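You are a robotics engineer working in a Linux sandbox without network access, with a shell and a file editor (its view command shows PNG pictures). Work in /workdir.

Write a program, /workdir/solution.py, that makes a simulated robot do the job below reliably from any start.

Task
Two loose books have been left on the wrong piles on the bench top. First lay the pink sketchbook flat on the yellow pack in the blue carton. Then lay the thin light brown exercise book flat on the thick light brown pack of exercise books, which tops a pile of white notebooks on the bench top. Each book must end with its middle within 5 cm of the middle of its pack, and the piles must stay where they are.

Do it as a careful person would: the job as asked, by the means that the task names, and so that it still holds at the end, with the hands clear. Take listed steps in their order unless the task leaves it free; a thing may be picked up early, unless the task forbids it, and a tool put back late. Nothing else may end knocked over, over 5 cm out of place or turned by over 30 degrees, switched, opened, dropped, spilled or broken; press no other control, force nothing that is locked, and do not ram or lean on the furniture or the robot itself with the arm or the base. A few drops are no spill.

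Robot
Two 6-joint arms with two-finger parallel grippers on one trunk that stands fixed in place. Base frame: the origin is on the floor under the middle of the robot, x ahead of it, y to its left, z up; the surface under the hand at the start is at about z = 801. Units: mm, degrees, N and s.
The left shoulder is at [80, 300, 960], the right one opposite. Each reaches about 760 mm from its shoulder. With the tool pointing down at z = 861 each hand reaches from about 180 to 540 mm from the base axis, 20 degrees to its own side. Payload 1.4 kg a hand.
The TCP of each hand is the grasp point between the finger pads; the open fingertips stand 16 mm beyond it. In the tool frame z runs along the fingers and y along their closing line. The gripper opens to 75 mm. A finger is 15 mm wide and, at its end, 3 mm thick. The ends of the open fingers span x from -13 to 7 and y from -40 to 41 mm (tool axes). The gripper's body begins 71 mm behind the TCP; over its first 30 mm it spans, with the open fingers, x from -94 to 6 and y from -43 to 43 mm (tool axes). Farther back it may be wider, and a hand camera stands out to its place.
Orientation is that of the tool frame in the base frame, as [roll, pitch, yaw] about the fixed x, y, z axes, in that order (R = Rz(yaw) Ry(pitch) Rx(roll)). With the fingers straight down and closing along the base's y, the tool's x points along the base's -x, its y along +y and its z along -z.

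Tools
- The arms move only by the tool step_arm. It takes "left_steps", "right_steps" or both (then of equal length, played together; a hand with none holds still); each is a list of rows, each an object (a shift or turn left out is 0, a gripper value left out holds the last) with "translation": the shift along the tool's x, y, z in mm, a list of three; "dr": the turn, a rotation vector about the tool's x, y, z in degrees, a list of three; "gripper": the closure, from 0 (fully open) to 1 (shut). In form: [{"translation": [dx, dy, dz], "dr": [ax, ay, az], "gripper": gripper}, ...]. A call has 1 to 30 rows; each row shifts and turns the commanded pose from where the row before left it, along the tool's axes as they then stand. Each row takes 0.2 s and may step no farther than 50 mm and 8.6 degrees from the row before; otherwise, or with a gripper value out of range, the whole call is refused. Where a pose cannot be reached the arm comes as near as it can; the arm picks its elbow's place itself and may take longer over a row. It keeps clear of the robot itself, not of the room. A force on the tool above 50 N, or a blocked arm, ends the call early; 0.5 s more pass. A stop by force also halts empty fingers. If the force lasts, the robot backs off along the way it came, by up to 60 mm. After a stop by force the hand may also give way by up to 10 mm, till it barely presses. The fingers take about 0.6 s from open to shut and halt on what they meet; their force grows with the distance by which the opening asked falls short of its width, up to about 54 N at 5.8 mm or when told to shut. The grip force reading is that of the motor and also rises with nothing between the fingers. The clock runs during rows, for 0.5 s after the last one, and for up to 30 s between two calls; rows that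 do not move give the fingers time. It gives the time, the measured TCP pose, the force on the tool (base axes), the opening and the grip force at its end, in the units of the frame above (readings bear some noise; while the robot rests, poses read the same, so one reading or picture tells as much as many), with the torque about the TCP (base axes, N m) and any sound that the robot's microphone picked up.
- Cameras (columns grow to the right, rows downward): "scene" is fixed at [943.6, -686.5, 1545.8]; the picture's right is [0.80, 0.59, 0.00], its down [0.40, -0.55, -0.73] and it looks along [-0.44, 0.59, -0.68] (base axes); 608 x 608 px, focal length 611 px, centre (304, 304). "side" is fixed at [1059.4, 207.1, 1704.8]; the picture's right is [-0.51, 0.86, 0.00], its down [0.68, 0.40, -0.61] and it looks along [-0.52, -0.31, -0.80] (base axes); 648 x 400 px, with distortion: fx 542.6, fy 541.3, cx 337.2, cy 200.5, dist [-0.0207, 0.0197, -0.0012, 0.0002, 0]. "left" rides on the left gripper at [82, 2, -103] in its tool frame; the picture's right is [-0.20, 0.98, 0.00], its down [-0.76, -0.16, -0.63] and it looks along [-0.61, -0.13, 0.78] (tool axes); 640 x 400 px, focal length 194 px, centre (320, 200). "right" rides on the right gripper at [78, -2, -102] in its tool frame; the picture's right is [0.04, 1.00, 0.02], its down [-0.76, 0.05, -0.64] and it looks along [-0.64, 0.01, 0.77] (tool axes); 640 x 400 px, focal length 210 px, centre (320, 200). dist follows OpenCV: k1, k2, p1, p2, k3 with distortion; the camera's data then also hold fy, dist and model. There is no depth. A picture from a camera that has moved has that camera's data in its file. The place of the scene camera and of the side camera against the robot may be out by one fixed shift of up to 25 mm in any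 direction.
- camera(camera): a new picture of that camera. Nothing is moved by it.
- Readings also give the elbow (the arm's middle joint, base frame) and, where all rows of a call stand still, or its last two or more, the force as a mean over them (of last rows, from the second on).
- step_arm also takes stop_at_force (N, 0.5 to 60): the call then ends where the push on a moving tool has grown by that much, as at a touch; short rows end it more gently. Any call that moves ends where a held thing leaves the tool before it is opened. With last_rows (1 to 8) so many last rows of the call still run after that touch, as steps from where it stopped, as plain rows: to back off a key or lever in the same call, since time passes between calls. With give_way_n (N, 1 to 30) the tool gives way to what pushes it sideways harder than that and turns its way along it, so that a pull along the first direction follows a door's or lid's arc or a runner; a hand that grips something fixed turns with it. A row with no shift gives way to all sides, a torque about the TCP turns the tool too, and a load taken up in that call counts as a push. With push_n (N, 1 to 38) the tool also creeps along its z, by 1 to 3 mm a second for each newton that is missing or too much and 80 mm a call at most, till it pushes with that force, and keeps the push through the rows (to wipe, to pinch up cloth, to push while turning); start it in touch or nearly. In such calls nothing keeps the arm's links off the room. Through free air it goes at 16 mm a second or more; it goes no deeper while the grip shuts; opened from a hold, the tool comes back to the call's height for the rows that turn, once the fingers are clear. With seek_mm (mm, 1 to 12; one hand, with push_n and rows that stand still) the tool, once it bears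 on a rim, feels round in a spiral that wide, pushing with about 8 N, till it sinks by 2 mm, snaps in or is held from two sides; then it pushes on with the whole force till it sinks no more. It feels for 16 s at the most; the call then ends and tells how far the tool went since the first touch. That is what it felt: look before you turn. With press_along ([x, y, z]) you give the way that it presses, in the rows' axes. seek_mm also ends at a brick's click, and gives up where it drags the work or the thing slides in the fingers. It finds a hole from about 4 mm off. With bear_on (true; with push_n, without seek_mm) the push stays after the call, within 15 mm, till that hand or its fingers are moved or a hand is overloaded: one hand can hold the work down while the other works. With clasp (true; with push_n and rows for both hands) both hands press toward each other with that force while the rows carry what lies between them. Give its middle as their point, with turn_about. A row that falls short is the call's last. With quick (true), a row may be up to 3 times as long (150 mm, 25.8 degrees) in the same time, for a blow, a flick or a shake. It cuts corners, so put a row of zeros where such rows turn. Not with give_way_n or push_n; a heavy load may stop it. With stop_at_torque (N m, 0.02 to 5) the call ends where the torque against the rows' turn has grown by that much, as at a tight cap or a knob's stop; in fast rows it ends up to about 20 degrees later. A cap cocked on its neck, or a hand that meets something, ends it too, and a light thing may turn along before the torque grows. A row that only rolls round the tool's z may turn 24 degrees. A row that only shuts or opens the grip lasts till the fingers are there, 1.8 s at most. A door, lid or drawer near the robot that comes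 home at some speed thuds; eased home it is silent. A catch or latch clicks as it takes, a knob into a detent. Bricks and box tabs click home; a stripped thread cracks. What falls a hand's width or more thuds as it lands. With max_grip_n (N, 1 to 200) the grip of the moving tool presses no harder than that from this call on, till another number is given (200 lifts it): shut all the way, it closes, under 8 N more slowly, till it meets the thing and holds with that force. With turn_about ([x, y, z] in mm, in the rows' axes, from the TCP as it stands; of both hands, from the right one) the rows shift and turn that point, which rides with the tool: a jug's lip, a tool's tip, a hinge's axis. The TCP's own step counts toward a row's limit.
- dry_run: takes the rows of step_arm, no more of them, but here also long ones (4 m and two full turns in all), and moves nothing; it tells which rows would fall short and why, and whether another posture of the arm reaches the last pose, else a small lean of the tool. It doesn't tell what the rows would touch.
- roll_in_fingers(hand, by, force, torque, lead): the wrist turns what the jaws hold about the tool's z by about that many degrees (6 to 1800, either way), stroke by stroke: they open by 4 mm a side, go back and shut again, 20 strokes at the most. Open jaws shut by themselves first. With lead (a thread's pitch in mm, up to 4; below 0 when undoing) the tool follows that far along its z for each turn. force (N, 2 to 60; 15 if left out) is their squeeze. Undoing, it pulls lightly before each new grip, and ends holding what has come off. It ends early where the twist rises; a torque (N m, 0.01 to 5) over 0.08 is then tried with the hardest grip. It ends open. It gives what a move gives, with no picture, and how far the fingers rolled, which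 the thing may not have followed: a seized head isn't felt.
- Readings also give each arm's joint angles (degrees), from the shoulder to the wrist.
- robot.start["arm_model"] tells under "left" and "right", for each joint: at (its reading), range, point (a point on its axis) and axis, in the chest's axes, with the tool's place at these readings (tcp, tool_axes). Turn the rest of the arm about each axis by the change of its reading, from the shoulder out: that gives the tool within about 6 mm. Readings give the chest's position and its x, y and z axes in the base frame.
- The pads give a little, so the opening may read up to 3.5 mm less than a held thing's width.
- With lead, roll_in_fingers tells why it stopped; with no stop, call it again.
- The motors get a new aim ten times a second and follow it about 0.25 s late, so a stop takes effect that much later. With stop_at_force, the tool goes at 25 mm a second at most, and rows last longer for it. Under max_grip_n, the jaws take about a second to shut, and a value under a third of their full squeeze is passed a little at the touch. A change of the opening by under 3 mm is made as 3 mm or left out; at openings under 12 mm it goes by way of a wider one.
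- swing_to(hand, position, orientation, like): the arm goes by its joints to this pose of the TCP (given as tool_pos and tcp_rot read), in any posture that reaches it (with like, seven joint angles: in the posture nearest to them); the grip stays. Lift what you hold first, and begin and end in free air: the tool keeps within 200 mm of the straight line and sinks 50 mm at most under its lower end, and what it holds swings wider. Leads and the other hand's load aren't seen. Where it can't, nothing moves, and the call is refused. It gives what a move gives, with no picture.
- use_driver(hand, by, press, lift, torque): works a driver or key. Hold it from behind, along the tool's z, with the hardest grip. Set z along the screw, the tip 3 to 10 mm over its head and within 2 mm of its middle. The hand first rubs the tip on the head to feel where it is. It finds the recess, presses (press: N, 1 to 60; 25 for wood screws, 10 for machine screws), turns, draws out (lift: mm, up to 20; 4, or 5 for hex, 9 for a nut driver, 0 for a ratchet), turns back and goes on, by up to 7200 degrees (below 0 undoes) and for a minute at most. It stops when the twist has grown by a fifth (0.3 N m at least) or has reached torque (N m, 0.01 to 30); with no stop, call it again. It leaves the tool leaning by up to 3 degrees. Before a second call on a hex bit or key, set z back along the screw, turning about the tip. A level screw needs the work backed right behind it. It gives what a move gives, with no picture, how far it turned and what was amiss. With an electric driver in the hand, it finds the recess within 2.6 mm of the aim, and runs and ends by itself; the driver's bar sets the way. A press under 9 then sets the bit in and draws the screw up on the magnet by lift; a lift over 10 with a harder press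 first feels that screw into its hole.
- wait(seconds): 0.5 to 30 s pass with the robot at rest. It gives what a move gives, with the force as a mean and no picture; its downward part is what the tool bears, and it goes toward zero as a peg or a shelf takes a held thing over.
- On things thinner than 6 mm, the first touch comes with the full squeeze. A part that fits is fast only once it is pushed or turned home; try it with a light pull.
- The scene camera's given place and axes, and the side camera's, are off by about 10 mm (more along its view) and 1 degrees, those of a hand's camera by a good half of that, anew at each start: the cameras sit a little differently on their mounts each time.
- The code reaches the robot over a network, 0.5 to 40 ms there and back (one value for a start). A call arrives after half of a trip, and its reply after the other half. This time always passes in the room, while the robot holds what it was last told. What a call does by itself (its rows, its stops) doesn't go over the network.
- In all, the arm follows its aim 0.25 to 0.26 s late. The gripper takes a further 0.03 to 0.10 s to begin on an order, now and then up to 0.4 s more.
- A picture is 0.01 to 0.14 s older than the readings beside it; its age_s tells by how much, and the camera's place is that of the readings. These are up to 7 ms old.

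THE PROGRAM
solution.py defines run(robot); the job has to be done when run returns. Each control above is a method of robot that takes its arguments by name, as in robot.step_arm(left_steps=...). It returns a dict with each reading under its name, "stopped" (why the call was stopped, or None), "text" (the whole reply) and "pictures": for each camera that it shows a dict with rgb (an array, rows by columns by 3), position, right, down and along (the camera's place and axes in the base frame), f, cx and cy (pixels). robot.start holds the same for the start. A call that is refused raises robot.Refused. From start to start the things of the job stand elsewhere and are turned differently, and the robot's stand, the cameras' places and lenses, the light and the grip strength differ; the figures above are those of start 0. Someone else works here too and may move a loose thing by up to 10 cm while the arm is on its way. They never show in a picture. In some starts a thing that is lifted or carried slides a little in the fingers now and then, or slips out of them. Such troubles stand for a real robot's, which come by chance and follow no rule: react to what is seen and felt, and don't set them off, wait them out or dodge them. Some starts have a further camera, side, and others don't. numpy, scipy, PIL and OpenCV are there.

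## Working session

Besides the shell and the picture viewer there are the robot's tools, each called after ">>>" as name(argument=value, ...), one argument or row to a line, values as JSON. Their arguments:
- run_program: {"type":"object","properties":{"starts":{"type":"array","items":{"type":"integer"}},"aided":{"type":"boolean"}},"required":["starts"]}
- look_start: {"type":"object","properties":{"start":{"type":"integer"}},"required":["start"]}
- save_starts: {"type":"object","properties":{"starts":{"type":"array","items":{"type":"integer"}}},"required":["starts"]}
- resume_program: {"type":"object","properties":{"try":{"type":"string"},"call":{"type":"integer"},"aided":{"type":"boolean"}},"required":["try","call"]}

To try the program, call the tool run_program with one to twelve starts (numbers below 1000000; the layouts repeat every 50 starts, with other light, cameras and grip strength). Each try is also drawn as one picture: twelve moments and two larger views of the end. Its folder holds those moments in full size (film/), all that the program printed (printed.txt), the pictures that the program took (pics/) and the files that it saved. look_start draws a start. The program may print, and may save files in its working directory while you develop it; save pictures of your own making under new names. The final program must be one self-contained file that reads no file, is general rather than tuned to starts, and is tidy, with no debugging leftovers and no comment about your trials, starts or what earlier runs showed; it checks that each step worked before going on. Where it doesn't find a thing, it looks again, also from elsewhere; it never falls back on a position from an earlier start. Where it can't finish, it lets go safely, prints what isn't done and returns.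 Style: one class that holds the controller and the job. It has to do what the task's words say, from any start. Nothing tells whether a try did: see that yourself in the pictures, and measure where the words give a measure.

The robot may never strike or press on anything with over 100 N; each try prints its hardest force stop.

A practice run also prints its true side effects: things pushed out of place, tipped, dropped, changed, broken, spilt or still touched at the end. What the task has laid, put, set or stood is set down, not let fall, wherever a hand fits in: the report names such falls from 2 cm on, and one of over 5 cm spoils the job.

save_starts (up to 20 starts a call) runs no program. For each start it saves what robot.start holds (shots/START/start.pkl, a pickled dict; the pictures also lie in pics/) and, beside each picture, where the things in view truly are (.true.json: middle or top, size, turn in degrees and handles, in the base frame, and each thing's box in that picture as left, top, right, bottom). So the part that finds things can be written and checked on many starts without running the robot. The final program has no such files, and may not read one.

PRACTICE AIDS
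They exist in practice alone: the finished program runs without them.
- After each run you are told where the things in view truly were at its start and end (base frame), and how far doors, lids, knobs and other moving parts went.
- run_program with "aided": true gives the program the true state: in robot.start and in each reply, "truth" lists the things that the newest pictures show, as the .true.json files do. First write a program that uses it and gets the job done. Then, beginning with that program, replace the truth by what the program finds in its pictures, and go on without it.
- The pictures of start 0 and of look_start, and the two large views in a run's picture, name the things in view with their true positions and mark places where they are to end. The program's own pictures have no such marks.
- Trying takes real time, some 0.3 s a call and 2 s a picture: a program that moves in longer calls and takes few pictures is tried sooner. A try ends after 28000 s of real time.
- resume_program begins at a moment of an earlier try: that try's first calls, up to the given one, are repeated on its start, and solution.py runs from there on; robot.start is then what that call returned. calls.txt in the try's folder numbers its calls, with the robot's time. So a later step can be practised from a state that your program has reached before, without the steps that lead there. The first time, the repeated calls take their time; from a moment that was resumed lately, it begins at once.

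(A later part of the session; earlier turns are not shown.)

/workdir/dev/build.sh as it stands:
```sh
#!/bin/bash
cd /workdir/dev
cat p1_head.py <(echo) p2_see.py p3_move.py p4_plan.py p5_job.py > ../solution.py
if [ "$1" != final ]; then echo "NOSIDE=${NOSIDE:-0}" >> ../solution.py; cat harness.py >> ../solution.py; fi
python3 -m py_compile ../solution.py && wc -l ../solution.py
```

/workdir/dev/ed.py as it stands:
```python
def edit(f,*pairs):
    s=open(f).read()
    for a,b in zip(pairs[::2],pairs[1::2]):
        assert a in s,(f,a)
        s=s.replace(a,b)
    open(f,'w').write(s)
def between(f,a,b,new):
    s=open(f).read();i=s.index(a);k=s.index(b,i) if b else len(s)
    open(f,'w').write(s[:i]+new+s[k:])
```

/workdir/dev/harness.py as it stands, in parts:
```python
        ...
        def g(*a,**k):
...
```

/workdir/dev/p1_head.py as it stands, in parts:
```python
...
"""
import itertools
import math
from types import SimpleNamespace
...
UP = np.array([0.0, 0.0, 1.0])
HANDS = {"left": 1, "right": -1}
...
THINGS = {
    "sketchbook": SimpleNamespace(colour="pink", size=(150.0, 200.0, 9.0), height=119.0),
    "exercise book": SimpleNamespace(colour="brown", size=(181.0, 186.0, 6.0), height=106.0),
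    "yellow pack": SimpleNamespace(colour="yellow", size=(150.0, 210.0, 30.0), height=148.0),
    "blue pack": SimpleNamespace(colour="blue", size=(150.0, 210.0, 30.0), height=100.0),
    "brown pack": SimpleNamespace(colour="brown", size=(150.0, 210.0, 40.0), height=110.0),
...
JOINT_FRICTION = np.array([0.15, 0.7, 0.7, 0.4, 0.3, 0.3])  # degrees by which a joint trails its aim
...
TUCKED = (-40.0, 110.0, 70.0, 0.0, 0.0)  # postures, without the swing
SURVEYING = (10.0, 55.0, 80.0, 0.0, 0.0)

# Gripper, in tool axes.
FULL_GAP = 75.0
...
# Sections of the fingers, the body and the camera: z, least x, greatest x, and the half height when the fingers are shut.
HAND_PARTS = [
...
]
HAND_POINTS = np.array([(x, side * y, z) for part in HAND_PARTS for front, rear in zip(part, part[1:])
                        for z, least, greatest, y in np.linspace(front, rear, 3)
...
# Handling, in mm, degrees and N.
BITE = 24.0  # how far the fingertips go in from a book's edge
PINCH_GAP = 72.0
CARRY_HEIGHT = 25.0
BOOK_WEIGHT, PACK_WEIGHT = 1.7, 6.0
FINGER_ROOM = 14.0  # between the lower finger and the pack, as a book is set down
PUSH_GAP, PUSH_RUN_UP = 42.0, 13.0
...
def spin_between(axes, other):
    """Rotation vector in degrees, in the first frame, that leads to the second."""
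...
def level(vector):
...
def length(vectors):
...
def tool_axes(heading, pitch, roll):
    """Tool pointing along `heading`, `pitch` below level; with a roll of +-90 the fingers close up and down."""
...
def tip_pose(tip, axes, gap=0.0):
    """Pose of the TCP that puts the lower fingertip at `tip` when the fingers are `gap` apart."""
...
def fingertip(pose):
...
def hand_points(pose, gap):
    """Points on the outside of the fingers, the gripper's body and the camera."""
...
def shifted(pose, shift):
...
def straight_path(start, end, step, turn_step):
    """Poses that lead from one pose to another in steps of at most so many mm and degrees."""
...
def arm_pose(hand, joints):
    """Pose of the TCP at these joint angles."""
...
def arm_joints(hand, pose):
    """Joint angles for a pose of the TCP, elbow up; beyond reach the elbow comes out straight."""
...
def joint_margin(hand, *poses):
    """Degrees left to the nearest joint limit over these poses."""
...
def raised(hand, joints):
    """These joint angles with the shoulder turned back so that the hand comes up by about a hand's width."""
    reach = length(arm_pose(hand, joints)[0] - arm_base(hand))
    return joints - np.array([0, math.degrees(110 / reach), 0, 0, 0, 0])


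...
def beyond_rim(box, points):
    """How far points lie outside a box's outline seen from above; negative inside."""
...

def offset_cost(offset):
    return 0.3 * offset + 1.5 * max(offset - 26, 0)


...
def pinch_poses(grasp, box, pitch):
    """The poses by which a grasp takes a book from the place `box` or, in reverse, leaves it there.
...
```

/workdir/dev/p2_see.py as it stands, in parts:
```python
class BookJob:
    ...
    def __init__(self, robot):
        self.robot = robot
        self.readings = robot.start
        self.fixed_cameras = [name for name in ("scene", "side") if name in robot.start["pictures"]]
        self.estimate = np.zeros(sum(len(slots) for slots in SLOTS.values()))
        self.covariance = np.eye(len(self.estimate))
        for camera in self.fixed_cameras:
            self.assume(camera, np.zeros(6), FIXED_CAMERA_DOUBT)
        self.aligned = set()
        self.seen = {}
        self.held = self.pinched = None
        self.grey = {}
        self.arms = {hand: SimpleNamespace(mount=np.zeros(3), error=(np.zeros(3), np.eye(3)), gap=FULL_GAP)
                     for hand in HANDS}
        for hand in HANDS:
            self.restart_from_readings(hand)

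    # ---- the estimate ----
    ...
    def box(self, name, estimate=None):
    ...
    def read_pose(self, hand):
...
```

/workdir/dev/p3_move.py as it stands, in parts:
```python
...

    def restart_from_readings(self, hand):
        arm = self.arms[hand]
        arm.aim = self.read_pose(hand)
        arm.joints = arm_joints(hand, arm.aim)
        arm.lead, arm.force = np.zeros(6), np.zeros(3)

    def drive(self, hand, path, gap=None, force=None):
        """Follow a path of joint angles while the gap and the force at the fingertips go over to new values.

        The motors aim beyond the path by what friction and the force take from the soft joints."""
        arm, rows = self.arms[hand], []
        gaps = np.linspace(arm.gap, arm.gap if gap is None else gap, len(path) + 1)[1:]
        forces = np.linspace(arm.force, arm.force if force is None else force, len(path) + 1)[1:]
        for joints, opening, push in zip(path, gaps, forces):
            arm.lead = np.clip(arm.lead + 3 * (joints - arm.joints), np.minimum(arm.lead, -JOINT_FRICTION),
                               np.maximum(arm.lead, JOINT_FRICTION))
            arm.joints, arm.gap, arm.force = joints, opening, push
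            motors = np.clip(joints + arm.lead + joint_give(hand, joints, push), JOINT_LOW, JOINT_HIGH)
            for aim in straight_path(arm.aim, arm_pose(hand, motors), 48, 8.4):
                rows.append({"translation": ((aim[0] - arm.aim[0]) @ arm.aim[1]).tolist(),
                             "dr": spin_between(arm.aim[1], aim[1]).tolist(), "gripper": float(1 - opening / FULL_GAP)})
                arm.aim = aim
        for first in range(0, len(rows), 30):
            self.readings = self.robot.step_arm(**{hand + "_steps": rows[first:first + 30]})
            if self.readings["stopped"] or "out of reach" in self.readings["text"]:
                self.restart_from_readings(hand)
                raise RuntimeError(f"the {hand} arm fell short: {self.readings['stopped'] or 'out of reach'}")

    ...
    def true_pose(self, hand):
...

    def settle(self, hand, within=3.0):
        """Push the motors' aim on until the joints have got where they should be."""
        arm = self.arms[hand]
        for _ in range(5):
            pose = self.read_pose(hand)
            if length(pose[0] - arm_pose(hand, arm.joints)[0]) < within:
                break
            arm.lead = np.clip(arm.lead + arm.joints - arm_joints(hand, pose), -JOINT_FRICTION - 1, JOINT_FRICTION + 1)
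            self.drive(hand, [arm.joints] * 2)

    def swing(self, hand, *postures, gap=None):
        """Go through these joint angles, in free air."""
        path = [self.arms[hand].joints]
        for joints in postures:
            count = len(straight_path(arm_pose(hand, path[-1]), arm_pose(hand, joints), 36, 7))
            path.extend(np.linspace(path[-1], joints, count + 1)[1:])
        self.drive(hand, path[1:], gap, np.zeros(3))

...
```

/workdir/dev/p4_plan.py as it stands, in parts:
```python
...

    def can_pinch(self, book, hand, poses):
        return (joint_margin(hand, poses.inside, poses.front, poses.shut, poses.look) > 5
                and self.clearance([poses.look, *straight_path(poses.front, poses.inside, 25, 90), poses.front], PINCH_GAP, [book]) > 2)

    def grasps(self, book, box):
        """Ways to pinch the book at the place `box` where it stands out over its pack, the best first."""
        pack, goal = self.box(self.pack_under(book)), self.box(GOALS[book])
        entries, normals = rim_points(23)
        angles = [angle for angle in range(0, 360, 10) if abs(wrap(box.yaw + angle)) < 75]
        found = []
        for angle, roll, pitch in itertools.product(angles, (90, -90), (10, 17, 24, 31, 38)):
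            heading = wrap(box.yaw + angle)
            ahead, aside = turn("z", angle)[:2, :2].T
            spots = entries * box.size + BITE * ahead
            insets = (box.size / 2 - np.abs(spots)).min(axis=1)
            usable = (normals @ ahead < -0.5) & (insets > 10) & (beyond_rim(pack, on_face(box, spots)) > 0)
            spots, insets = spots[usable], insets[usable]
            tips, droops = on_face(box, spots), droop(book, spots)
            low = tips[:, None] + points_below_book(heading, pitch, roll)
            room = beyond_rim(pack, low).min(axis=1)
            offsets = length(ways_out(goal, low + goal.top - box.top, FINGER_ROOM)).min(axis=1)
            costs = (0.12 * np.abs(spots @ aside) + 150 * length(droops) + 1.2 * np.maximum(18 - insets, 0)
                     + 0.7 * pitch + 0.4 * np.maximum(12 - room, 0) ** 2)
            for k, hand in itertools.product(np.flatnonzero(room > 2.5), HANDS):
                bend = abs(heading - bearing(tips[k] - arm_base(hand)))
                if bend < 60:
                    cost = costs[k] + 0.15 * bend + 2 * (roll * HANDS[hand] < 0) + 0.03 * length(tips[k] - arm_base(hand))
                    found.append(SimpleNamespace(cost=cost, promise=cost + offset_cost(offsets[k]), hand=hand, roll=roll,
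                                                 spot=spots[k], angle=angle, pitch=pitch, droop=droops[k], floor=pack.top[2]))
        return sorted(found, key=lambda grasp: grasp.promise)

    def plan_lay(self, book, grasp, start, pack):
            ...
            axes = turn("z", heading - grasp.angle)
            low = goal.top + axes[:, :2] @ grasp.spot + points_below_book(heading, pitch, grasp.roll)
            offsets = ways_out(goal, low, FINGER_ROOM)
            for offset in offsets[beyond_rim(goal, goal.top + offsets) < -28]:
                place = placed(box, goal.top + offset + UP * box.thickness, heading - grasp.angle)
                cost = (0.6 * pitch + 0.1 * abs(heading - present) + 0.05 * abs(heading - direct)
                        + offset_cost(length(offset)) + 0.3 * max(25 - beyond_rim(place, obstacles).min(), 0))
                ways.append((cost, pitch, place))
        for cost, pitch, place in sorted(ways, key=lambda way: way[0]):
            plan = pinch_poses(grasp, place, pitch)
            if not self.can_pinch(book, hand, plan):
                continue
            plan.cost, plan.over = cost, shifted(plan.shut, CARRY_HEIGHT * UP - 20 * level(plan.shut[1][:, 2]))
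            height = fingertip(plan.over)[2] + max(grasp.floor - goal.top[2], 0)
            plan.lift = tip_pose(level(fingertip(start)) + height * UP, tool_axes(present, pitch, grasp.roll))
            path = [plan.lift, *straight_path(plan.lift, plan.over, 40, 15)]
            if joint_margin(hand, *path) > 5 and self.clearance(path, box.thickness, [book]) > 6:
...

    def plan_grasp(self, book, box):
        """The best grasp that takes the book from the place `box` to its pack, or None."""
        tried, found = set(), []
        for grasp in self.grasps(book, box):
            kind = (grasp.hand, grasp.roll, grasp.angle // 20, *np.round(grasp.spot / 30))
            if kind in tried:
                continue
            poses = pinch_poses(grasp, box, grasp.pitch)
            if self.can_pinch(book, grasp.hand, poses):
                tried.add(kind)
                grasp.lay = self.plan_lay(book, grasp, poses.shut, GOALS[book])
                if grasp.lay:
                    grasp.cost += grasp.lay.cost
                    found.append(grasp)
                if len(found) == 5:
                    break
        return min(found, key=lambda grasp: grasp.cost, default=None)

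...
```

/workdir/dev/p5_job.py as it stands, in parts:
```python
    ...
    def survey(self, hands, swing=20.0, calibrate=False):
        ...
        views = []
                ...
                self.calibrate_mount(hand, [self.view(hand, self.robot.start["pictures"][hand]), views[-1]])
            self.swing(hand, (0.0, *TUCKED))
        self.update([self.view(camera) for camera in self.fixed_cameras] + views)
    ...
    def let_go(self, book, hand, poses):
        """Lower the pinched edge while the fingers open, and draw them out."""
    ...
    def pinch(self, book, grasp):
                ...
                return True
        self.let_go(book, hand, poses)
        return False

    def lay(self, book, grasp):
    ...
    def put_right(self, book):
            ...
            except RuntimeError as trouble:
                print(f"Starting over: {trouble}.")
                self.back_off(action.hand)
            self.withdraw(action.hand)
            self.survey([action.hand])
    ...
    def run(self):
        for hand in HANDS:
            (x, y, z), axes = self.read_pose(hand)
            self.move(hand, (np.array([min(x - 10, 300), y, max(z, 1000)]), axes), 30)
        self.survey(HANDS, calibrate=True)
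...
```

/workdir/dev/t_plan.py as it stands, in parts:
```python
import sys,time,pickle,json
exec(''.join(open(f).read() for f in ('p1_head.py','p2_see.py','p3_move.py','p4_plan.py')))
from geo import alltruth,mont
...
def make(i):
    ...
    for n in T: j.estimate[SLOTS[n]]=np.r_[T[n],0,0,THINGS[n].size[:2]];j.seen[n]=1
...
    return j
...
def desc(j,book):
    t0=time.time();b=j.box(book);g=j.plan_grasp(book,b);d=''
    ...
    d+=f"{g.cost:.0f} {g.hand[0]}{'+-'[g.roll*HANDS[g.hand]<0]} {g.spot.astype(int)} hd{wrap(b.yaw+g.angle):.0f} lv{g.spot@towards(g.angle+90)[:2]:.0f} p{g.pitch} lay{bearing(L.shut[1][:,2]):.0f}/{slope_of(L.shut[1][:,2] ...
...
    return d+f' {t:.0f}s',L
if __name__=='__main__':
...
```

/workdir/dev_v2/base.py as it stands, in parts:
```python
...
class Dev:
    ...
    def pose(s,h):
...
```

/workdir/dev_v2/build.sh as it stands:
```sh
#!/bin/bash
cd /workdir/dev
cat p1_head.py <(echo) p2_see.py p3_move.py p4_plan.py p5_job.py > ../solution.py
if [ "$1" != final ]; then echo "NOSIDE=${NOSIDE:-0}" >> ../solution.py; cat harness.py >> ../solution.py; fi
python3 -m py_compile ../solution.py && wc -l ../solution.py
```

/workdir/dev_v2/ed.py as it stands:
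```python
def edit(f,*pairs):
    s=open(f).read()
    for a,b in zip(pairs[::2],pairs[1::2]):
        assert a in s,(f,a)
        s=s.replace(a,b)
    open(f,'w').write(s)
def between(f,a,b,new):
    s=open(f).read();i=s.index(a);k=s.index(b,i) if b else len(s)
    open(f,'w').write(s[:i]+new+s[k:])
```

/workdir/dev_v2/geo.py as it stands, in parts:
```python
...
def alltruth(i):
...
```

```bash
cd /workdir/dev && python3 - <<'EOF'
from ed import *
between('p1_head.py','HAND_PARTS = [','HAND_POINTS =','''HAND_PARTS = [
    [(16, -11, 5, 3.5), (-4, -18, 6, 7), (-20, -32, 8, 13), (-38, -56, 10, 21), (-52, -92, 10, 26), (-65, -94, 10, 26)],
    [(-68, -100, 12, 45), (-95, -100, 12, 45), (-115, -82, -6, 38), (-170, -88, 0, 46), (-215, -90, 0, 48)],
    [(-90, 65, 105, 27), (-115, 55, 112, 27), (-140, 20, 108, 27)],
]
''')
edit('t_plan.py',"    return j\n","""    j.solid=[SimpleNamespace(name=x['name'],top=np.array(x['centre'])+UP*x['size'][2]/2,yaw=x['yaw'],size=np.array(x['size'][:2])) for x in alltruth(i) if 'carton' in x['name'] or x['name']=='notebook pack of five']
    return j
def tclear(j,poses,book):
    pts=np.vstack([hand_points(p,PINCH_GAP) for p in [poses.front,*straight_path(poses.front,poses.inside,8,90)]])
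    S=j.solid+[SimpleNamespace(name=n,**vars(j.box(n))) for n in THINGS if n!=book]
    return min((round(np.maximum(beyond_rim(b,pts),pts[:,2]-b.top[2]).min()),b.name[:4]) for b in S)
""","""    return d+f' {t:.0f}s',L""","""    d+=f" {tclear(j,pinch_poses(g,b,g.pitch),book)}{tclear(j,L,book)}".replace("'",'').replace(', ','')
    return d+f' {t:.0f}s',L""")
EOF
(python3 t_plan.py $(seq 0 19) > /tmp/a.txt & python3 t_plan.py $(seq 20 39) > /tmp/b.txt; wait); cat /tmp/a.txt /tmp/b.txt
```

```text
0 [ 696 -133] oh117 57 l+ [ 52 -83] hd-4 lv60 p10 lay-44/6 o0 (3yell)(10disp) 1s | 48 r+ [  0 -69] hd0 lv-0 p10 lay10/6 o21 (10blue)(14brow) 0s
1 [694 -46] oh134 49 l+ [ 56 -76] hd-6 lv22 p10 lay4/6 o26 (11brow)(14yell) 0s | 53 r+ [ 10 -69] hd10 lv1 p10 lay20/6 o23 (9blue)(14brow) 0s
2 [645  -1] oh48 [-1>60 r 127/25 sk-8 p36 r-5] 46 l+ [56 76] hd-18 lv-22 p10 lay-18/6 o25 (10brow)(14yell) 4s | 58 r+ [-30 -69] hd-7 lv30 p10 lay-17/6 o20 (10blue)(9sket) 0s
3 [657  -7] oh124 57 l+ [ 52 -83] hd3 lv60 p10 lay-37/6 o3 (8yell)(10disp) 1s | 48 r+ [  7 -69] hd2 lv-8 p10 lay12/6 o21 (10blue)(14brow) 0s
4 [684 106] oh-114 42 r+ [-16 -77] hd35 lv-11 p10 lay55/6 o17 (16brow)(14disp) 0s | 64 r- [-15 -69] hd-3 lv15 p10 lay-3/6 o26 (10blue)(5sket) 0s
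5 [657 133] oh152 43 l- [ 50 -79] hd-8 lv-4 p10 lay2/6 o25 (15brow)(14yell) 0s | 54 r+ [ 29 -70] hd20 lv-4 p10 lay40/6 o15 (8blue)(14brow) 0s
6 [666 125] oh-12 [-1>69 l -113/55 sk0 p36 r6] 51 l+ [-52  76] hd-7 lv-38 p10 lay53/6 o0 (20brow)(6brow) 3s | 63 r+ [ 48 -72] hd26 lv-6 p10 lay46/6 o9 (9blue)(14brow) 0s
7 [677 -64] oh180 41 r+ [ 44 -79] hd20 lv1 p10 lay70/6 o3 (16brow)(13disp) 0s | 80 r+ [ 63 -72] hd25 lv-19 p10 lay45/6 o5 (9blue)(14brow) 5s
8 [673 -78] oh103 78 l+ [ 51 -83] hd1 lv83 p31 lay-39/6 o7 (7yell)(12disp) 8s | 46 r+ [  0 -69] hd2 lv-0 p10 lay2/6 o20 (10blue)(14brow) 0s
9 [612  17] oh-34 [-1>73 l -135/40 sk24 p40 r7] 48 r+ [-56  76] hd12 lv22 p10 lay12/6 o26 (10brow)(14yell) 4s | 53 r+ [ 30 -69] hd3 lv-30 p10 lay23/6 o16 (10blue)(14brow) 0s
10 [642 200] oh-23 [-1>65 l -125/55 sk8 p36 r6] 43 l+ [-50  79] hd1 lv-4 p10 lay1/6 o26 (19brow)(14yell) 3s | 57 r+ [ 33 -72] hd29 lv7 p10 lay49/6 o12 (9blue)(14brow) 0s
11 [643 -73] oh74 [-1>64 r 153/40 sk-24 p36 r-7] 39 r+ [44 79] hd26 lv-1 p10 lay76/6 o0 (13brow)(15yell) 7s | 48 r+ [ -7 -69] hd-2 lv8 p10 lay-12/6 o22 (10blue)(14brow) 0s
12 [641 -16] oh-75 42 r+ [-56 -76] hd43 lv-22 p10 lay63/6 o0 (7exer)(15brow) 0s | 46 r+ [  0 -69] hd0 lv-0 p10 lay0/6 o20 (10blue)(14brow) 0s
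13 [625 159] oh-79 41 r+ [-56 -76] hd40 lv-22 p10 lay60/6 o1 (11brow)(13disp) 0s | 49 r+ [  0 -69] hd5 lv-0 p10 lay5/6 o21 (10blue)(14brow) 0s
14 [652 171] oh38 [-1>73 l 118/25 sk-8 p36 r-4] 56 l- [58 76] hd14 lv44 p10 lay14/6 o27 (9brow)(14yell) 4s | 84 l+ [-52 -74] hd-33 lv-8 p10 lay27/6 o28 (3brow)(14brow) 3s
15 [ 695 -157] oh112 63 l+ [ 51 -79] hd1 lv69 p10 lay-59/6 o1 (9brow)(9disp) 1s | 49 r+ [  0 -69] hd-1 lv-0 p10 lay9/6 o20 (10blue)(14brow) 0s
16 [672 -54] oh-22 [-1>76 l -123/55 sk32 p32 r11] 43 r+ [-53  81] hd18 lv12 p10 lay18/6 o23 (17brow)(14yell) 2s | 60 r+ [ 37 -69] hd4 lv-38 p10 lay24/6 o15 (10blue)(14brow) 0s
17 [627  45] oh-66 69 r+ [-51 -87] hd24 lv-77 p31 lay44/6 o0 (2exer)(12disp) 0s | 47 r+ [  0 -69] hd0 lv-0 p10 lay10/6 o20 (10blue)(14brow) 0s
18 [708  16] oh91 84 l+ [ 51 -83] hd-10 lv83 p31 lay-40/6 o24 (7yell)(14disp) 4s | 50 r+ [  0 -69] hd-7 lv-0 p10 lay-7/6 o20 (9blue)(14brow) 0s
19 [701 -21] oh52 [-1>65 r 131/25 sk-8 p32 r-5] 48 l+ [59 73] hd-4 lv-1 p10 lay-4/6 o26 (12brow)(14yell) 3s | 59 r+ [-30 -69] hd0 lv30 p10 lay0/6 o27 (10blue)(14brow) 0s
20 [689 -16] oh63 [-1>71 r 142/25 sk-16 p28 r-5] 49 l+ [56 76] hd-3 lv-22 p10 lay-3/6 o25 (10brow)(14yell) 3s | 54 r+ [-22 -69] hd3 lv23 p10 lay-7/6 o22 (10blue)(14brow) 0s
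21 [614 -42] oh23 [-1>82 r -78/40 sk0 p36 r7] 66 r+ [-56  79] hd49 lv-10 p24 lay69/6 o0 (2exer)(6brow) 11s | 82 r+ [-52 -74] hd-41 lv-8 p10 lay9/6 o28 (7brow)(14brow) 5s
22 [690  14] oh47 [-1>64 r 127/40 sk-0 p28 r-7] 45 l+ [56 79] hd-0 lv10 p10 lay-0/6 o23 (5yell)(14yell) 3s | 63 r+ [-37 -69] hd5 lv38 p10 lay5/6 o27 (10blue)(14brow) 0s
23 [660  49] oh13 [-1>75 l -88/40 sk0 p36 r7] 60 r+ [-56  79] hd39 lv-10 p17 lay69/6 o0 (7brow)(6brow) 6s | 83 l+ [-59 -74] hd-43 lv-2 p10 lay-3/6 o24 (4brow)(14brow) 6s
24 [670 -25] oh33 [-1>66 r 111/25 sk0 p36 r-3] 56 l- [58 76] hd8 lv44 p10 lay-42/6 o3 (12brow)(14yell) 4s | 71 r+ [-52 -69] hd3 lv53 p10 lay3/6 o25 (10blue)(14brow) 4s
25 [661 -92] oh-8 [-1>64 l -108/40 sk0 p32 r7] 48 r+ [-59  73] hd29 lv1 p10 lay49/6 o19 (12brow)(14yell) 4s | 70 r- [ 52 -69] hd-4 lv-53 p10 lay26/6 o9 (10blue)(3blue) 0s
26 [652 126] oh127 54 l+ [ 52 -83] hd6 lv60 p10 lay36/6 o25 (12yell)(10disp) 1s | 49 r+ [ 10 -69] hd13 lv1 p10 lay23/6 o19 (9blue)(14brow) 0s
27 [622 137] oh6 [-1>60 l -94/55 sk0 p36 r6] 44 r+ [-56  79] hd32 lv-10 p10 lay62/6 o0 (4exer)(6brow) 6s | [87>83 r -97/25 sk0 p36 r-4] 55 r+ [ 69 -11] hd49 lv-25 p10 lay49/6 o25 (12blue)(9note) 6s
28 [610 -59] oh-127 40 r+ [ 12 -76] hd43 lv-13 p10 lay53/6 o20 (5exer)(14yell) 0s | 62 r+ [-45 -69] hd-5 lv45 p10 lay5/6 o17 (10blue)(14brow) 0s
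29 [684 -10] oh-123 42 r+ [-44 -79] hd16 lv-1 p10 lay86/6 o2 (16brow)(14yell) 0s | 58 r- [-30 -69] hd3 lv30 p10 lay3/6 o25 (10blue)(12disp) 0s
30 [713  85] oh-175 45 r+ [ 44 -79] hd24 lv1 p10 lay74/6 o7 (15brow)(14yell) 0s | 77 r+ [ 59 -70] hd23 lv-32 p10 lay53/6 o2 (8blue)(8note) 3s
31 [565 -62] oh-24 [-1>60 l -126/40 sk0 p40 r4] 44 r+ [-56  76] hd18 lv22 p10 lay8/6 o25 (11brow)(14yell) 5s | 59 r+ [ 40 -72] hd24 lv1 p10 lay54/6 o6 (9blue)(14brow) 0s
32 [ 621 -102] oh56 [-1>60 r 135/25 sk-0 p40 r-3] 45 r+ [56 79] hd12 lv10 p10 lay82/6 o0 (11brow)(20yell) 5s | 55 r+ [-22 -69] hd-4 lv23 p10 lay-4/6 o27 (9blue)(14brow) 0s
33 [547   2] oh166 44 r+ [ 53 -81] hd15 lv12 p10 lay15/6 o22 (16brow)(14yell) 0s | 57 r- [ 37 -69] hd5 lv-38 p10 lay25/6 o17 (10blue)(2blue) 0s
34 [658  82] oh-136 43 r+ [ 41 -77] hd52 lv-13 p10 lay62/6 o12 (13exer)(8disp) 0s | 72 r+ [-45 -69] hd0 lv45 p10 lay10/6 o28 (10blue)(14brow) 4s
35 [665   4] oh27 [-1>66 r 106/25 sk0 p36 r-4] 55 l- [58 76] hd2 lv44 p10 lay-48/6 o4 (10brow)(14yell) 4s | 70 r+ [-45 -69] hd-7 lv45 p10 lay-7/6 o28 (10blue)(14brow) 0s
36 [782 -25] oh130 55 l+ [ 54 -79] hd-1 lv42 p10 lay19/6 o26 (7yell)(14yell) 1s | 51 r+ [  7 -69] hd4 lv-8 p10 lay14/6 o22 (10blue)(14brow) 0s
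37 [674  76] oh57 [-1>69 r 136/25 sk-16 p28 r-5] 48 l- [59 73] hd1 lv-1 p10 lay1/6 o24 (11brow)(14yell) 3s | 58 r+ [-30 -69] hd1 lv30 p10 lay1/6 o24 (10blue)(14brow) 0s
38 [637  19] oh11 [-1>67 l -90/55 sk0 p36 r6] 49 r+ [-44  79] hd36 lv1 p17 lay76/6 o4 (3exer)(6brow) 8s | 86 l- [-59 -74] hd-43 lv-2 p10 lay-3/6 o23 (2brow)(14brow) 6s
39 [626 -70] oh134 50 l+ [ 53 -81] hd-17 lv12 p10 lay3/12 o24 (12yell)(14yell) 0s | 54 r+ [ 22 -69] hd-7 lv-23 p17 lay13/6 o19 (9blue)(14brow) 0s
```

```bash
cd /workdir/dev && grep -n -B6 -A14 -m1 "Starting over" ../runs/016_start59/out.txt | sed 's/  */ /g' | cut -c1-220; python3 - <<'EOF'
import pickle
L=pickle.load(open('/workdir/runs/016_start59/log.pkl','rb'))
for i,(k,kw,r) in enumerate(L):
    if k=='step_arm' and (r['stopped'] or 'reach' in r['text']):print(i,r['stopped'],'|',r['text'][:700]);break
EOF
grep -h -B1 -E "pinch[0-9]+ move" ../runs/016_*/out.txt | grep settle | sed 's/  */ /g; s/dq.*//; s/.*err//' | tr '\n' ' '
```

```text
43-ACT lay sketchbook 
44- T sketchbook [638. -35. 992.5 54. 8. ]
45- #52 lay964 move682 r tip [549. -33.3 999.8] err [-0.5 -0.2 -6.9] dq [ 0. 0.2 -0.2 1.7 -0.1 0.1] gap 8.7
46-UPDATE 56 ['scene', 'side'] sk[ 7 -1 -3 0]0.9 ex[ 8 -2 -4 0]0.9 ye[ 1 -1 -4 1]0.9 bl[ 7 -2 -5 1]0.4 br[ 4 -3 -4 1]0.4 [-4.6 15.5 7.9 -0.2 0.1 0. ]
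47-GRASP [-54.6 79.3] -40 [0.7 0.4]
48- T sketchbook [506. 199. 985.5 56. 8. ]
49:Starting over: the right arm fell short: out of reach.
50- T sketchbook [636. -34. 970.5 56. 13. ]
51- #58 back_off978 move682 r tip [544.5 -38.5 988.4] err [ -5.5 -3. -20.9] dq [ 0.2 0.7 1.4 1.1 -0.4 1.8] gap 8.7
52- T sketchbook [641. -31. 940.5 56. 11. ]
53- #59 back_off979 move682 r tip [548.1 -34.4 953.4] err [-1.8 1.2 -6.3] dq [ 0.4 0.6 -0.2 0.3 -0.7 1.6] gap 8.7
54- T sketchbook [640. -32. 921.5 54. 0. ]
55- #60 let_go933 move682 r tip [550.2 -34.8 933.1] err [-1.9 0.2 0.3] dq [ 0.3 0.2 0.3 -1.2 -0.8 1. ] gap 71.8
56- #61 let_go936 move682 r tip [511.3 -43.2 935.6] err [-0. 2.2 2.7] dq [ 0.5 0.5 -0.5 -1.2 -1.2 1.2] gap 71.8
57- #62 withdraw716 swing706 r tip [ 194.6 -175.3 1083.5] err [-6.3 1.6 -2.5] dq [ 2.8 -3.7 3.1 -2.3 -1.9 3.1] gap 74.9
58- #63 survey869 swing706 r tip [ 402.3 -180.6 1150.3] err [-7.5 -1.6 -0.7] dq [-0.4 -4.3 6.2 -3.6 0.9 1.8] gap 74.9
59- #65 survey873 swing706 r tip [ 239.4 -304.3 1078.4] err [-7.4 1.7 -7.3] dq [-1.3 -3.8 3.6 -1.4 1.6 1.3] gap 74.9
60-UPDATE 69 ['scene', 'side', 'right'] sk[ 6 -1 -3 1]1.0 ex[ 7 -2 -4 0]1.0 ye[ 1 -2 -4 1]0.9 bl[ 7 -2 -4 1]0.4 br[ 4 -3 -4 1]0.4 [ 0.6 -0.6 6. 0.9 -1.9 0.3]
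61-PLAN sketchbook {'cost': np.float64(66.8), 'promise': np.float64(58.7), 'hand': 'right', 'roll': np.int64(-90), 'spot': array([-63.8, 71.6]), 'angle': np.int64(300), 'pitch': np.int64(10)}
62-ACT pinch sketchbook 
63- #70 reach_out711 swing706 r tip [480.2 -39.6 985.7] err [-4.2 -0.4 1.3] dq [ 0.5 -0.1 0.4 -1. -1.4 0.6] gap 74.9
57 None | clock: 60.3
left_tool_pos: [240.8, 298.6, 1090.6]
left_tcp_rot: [180.0, 40.5, 179.7]
left_ft_force: [0.1, 1.0, 2.4]
left_ft_torque: [0.0, 0.08, -0.02]
left_finger_gap: 74.9
left_finger_force: 0.0
left_joint angles: [0.4, -40.3, 0.0, 110.2, 69.7, 90.0, 0.1]
left_elbow: [-90.8, 301.1, 1160.9]
right_tool_pos: [403.2, 189.9, 995.1]
right_tcp_rot: [-98.8, -1.3, -76.1]
right_ft_force: [-1.5, -6.0, -2.1]
right_ft_torque: [0.01, 0.22, 0.09]
right_finger_gap: 8.7
right_finger_force: 51.4
right_joint angles: [70.7, 48.7, 0.0, 77.1, -20.0, 145.9, -78.2]
right_elbow: [132.0, -94.0, 1134.1]
right hand out of reach, approached as far as the arm can: row 14 (row 14: the arm would meet the other arm; short 
 [-0.8 0.4 -2.2]   [-0.2 1.8 -1. ]   [ 3.4 0.9 12. ]   [ 3.9 1.4 12.5]   [ 0.3 -0.8 0.4]   [ 0.6 0.5 -0. ]  
```

```bash
cd /workdir/dev && python3 - <<'EOF'
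from ed import *
edit('p1_head.py','import itertools\n','import contextlib\nimport itertools\n',
'SURVEYING = (10.0, 55.0, 80.0, 0.0, 0.0)\n','SURVEYING = (10.0, 55.0, 80.0, 0.0, 0.0)\nPARKING_SWING = 50.0  # outward, out of the way of the other arm\n',
'BITE = 24.0 ','BLOCKED = 7.0  # a hand that stays this far from its aim rests on something\nBITE = 24.0 ')
between('p3_move.py','    def restart_from_readings','    def drive','''    def reset_aim(self, hand):
        """Set the motors' aim, which cannot be read, to the pose that the hand has."""
        arm, readings = self.arms[hand], self.readings
        arm.aim = self.read_pose(hand)
        arm.joints = arm_joints(hand, arm.aim)
        arm.lead, arm.force = np.zeros(6), np.zeros(3)
        with contextlib.suppress(self.robot.Refused):
            self.readings = self.robot.swing_to(hand=hand, position=readings[hand + "_tool_pos"],
                                                orientation=readings[hand + "_tcp_rot"],
                                                like=readings[hand + "_joint angles"])

''')
edit('p3_move.py','self.restart_from_readings(hand)','self.reset_aim(hand)')
between('p3_move.py','    def settle','    def swing','''    def shortfall(self, hand):
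        return length(self.read_pose(hand)[0] - arm_pose(hand, self.arms[hand].joints)[0])

    def settle(self, hand, within=3.0):
        """Push the motors' aim on until the joints have got where they should be."""
        arm = self.arms[hand]
        for _ in range(5):
            if self.shortfall(hand) < within:
                return
            missing = arm.joints - arm_joints(hand, self.read_pose(hand))
            arm.lead = np.clip(arm.lead + missing, -JOINT_FRICTION - 1, JOINT_FRICTION + 1)
            self.drive(hand, [arm.joints] * 2)
        if self.shortfall(hand) > 2.5 * within:
            raise RuntimeError(f"the {hand} hand rests on something")

''')
edit('p1_head.py','BLOCKED = 7.0  # a hand that stays this far from its aim rests on something\n','')
edit('p2_see.py','''        for hand in HANDS:
            self.restart_from_readings(hand)
''','','self.held = self.pinched = None\n','self.held = self.pinched = None\n        self.failed = []\n')
between('p4_plan.py','    def can_pinch','    def grasps','''    def setback_cost(self, pose):
        """The cost of going again to a pose like one that did not work."""
        return sum(30 * max(1 - length(pose[0] - other[0]) / 100 - length(spin_between(pose[1], other[1])) / 60, 0)
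                   for other in self.failed)

    def pinch_cost(self, book, hand, poses):
        """The cost of how tight it is to take or leave a book by these poses; infinite if it cannot be done."""
        if joint_margin(hand, poses.inside, poses.front, poses.shut, poses.look) < 5:
            return np.inf
        path = [poses.look, poses.front, *straight_path(poses.front, poses.inside, 16, 90)]
        clearance = self.clearance(path, PINCH_GAP, [book])
        return tightness_cost(clearance) + self.setback_cost(poses.inside) if clearance > LEAST_ROOM else np.inf

''')
edit('p1_head.py','def offset_cost','''def tightness_cost(room):
    return 0.4 * np.maximum(12 - room, 0) ** 2


def offset_cost''','FINGER_ROOM = 14.0','LEAST_ROOM = 3.0  # between the hand and anything that it should not touch\nFINGER_ROOM = 14.0')
edit('p4_plan.py','''                     + 0.7 * pitch + 0.4 * np.maximum(12 - room, 0) ** 2)''','''                     + 0.7 * pitch)''','room > 2.5','room > LEAST_ROOM',
'promise=cost + offset_cost(offsets[k])','promise=cost + offset_cost(offsets[k]) + tightness_cost(room[k])',
'''            if self.can_pinch(book, grasp.hand, poses):
''','''            grasp.cost += self.pinch_cost(book, grasp.hand, poses)
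            if grasp.cost < np.inf:
''')
between('p4_plan.py','        for cost, pitch, place in sorted(ways','    def plan_grasp','''        best, least = None, np.inf
        for cost, pitch, place in sorted(ways, key=lambda way: way[0]):
            if cost > least - 1:
                break
            plan = pinch_poses(grasp, place, pitch)
            plan.cost = cost + self.pinch_cost(book, hand, plan)
            if plan.cost >= least:
                continue
            plan.over = shifted(plan.shut, CARRY_HEIGHT * UP - 20 * level(plan.shut[1][:, 2]))
            height = fingertip(plan.over)[2] + max(grasp.floor - goal.top[2], 0)
            plan.lift = tip_pose(level(fingertip(start)) + height * UP, tool_axes(present, pitch, grasp.roll))
            path = [plan.lift, *straight_path(plan.lift, plan.over, 40, 15)]
            if joint_margin(hand, *path) > 5 and self.clearance(path, box.thickness, [book]) > 6:
                best, least = plan, plan.cost
        return best

''')
edit('p5_job.py','self.swing(hand, (0.0, *TUCKED))','self.swing(hand, (PARKING_SWING * HANDS[hand], *TUCKED))',
'''            (x, y, z), axes = self.read_pose(hand)
''','''            self.reset_aim(hand)
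            (x, y, z), axes = self.read_pose(hand)
''',
'''                print(f"Starting over: {trouble}.")
''','''                print(f"Starting over: {trouble}.")
                self.failed.append(self.true_pose(action.hand))
''',
'''        self.let_go(book, hand, poses)
        return False
''','''        self.failed.append(poses.inside)
        self.let_go(book, hand, poses)
        return False
''')
EOF
(python3 t_plan.py $(seq 0 19) > /tmp/a.txt & python3 t_plan.py $(seq 20 39) > /tmp/b.txt; wait); cat /tmp/a.txt /tmp/b.txt | grep -E "NONE|\([0-6][a-z]|\(-"
```

```text
21 [614 -42] oh23 [-1>95 r -78/40 sk0 p36 r8] 78 r+ [-56  79] hd50 lv-10 p17 lay60/6 o3 (4exer)(14yell) 13s | 86 r- [-55 -72] hd-31 lv12 p10 lay19/6 o28 (9blue)(14brow) 6s
```

```bash
cd /workdir/dev && cat /tmp/a.txt /tmp/b.txt | grep -E "^(0|7|8|14|15|17|18|23|27|30|38) " ; ./build.sh
```

```text
0 [ 696 -133] oh117 64 l+ [ 51 -79] hd6 lv69 p10 lay-44/12 o9 (10brow)(14yell) 1s | 48 r+ [  0 -69] hd0 lv-0 p10 lay10/6 o21 (10blue)(14brow) 0s
7 [677 -64] oh180 41 r+ [ 44 -79] hd20 lv1 p10 lay70/6 o3 (16brow)(13disp) 0s | 84 r+ [ 63 -72] hd25 lv-19 p10 lay45/12 o5 (9blue)(14brow) 6s
8 [673 -78] oh103 87 l+ [ 51 -83] hd1 lv83 p31 lay-39/12 o6 (7yell)(14yell) 9s | 46 r+ [  0 -69] hd2 lv-0 p10 lay2/6 o20 (10blue)(14brow) 0s
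14 [652 171] oh38 [-1>79 l 118/25 sk-8 p36 r-4] 62 l- [58 76] hd14 lv44 p10 lay14/6 o27 (9brow)(14yell) 4s | 90 l+ [-48 -72] hd-23 lv6 p10 lay27/6 o32 (8blue)(14brow) 3s
15 [ 695 -157] oh112 65 l+ [ 51 -79] hd1 lv69 p10 lay-49/12 o10 (9brow)(14yell) 1s | 49 r+ [  0 -69] hd-1 lv-0 p10 lay9/6 o20 (10blue)(14brow) 0s
17 [627  45] oh-66 [102>66 l -76/25 sk-8 p36 r-3] 51 r+ [-51 -62] hd21 lv-53 p10 lay51/12 o13 (9brow)(14yell) 9s | 47 r+ [  0 -69] hd0 lv-0 p10 lay10/6 o20 (10blue)(14brow) 0s
18 [708  16] oh91 94 l+ [ 51 -83] hd-10 lv83 p31 lay40/12 o29 (7yell)(14yell) 4s | 50 r+ [  0 -69] hd-7 lv-0 p10 lay-7/6 o20 (9blue)(14brow) 0s
23 [660  49] oh13 [-1>77 l -88/40 sk0 p36 r7] 62 r+ [-56  79] hd39 lv-10 p17 lay59/6 o0 (7brow)(15yell) 7s | 90 l+ [-63 -72] hd-33 lv19 p10 lay7/6 o24 (9blue)(14brow) 6s
27 [622 137] oh6 [-1>65 l -94/55 sk0 p36 r6] 48 r+ [-44  79] hd32 lv1 p10 lay52/6 o17 (10brow)(14yell) 7s | [105>86 r -97/25 sk0 p36 r-4] 58 r+ [ 69 -11] hd49 lv-25 p10 lay49/12 o25 (12blue)(14blue) 6s
30 [713  85] oh-175 45 r+ [ 44 -79] hd24 lv1 p10 lay74/6 o7 (15brow)(14yell) 0s | 80 r+ [ 59 -74] hd43 lv2 p10 lay53/6 o12 (10blue)(14brow) 4s
38 [637  19] oh11 [-1>78 l -90/40 sk0 p36 r7] 63 r+ [-56  79] hd37 lv-10 p17 lay67/6 o0 (7brow)(15yell) 8s | 87 r+ [  0 -69] hd-3 lv-0 p10 lay47/12 o43 (10blue)(14brow) 7s
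1117 ../solution.py
```

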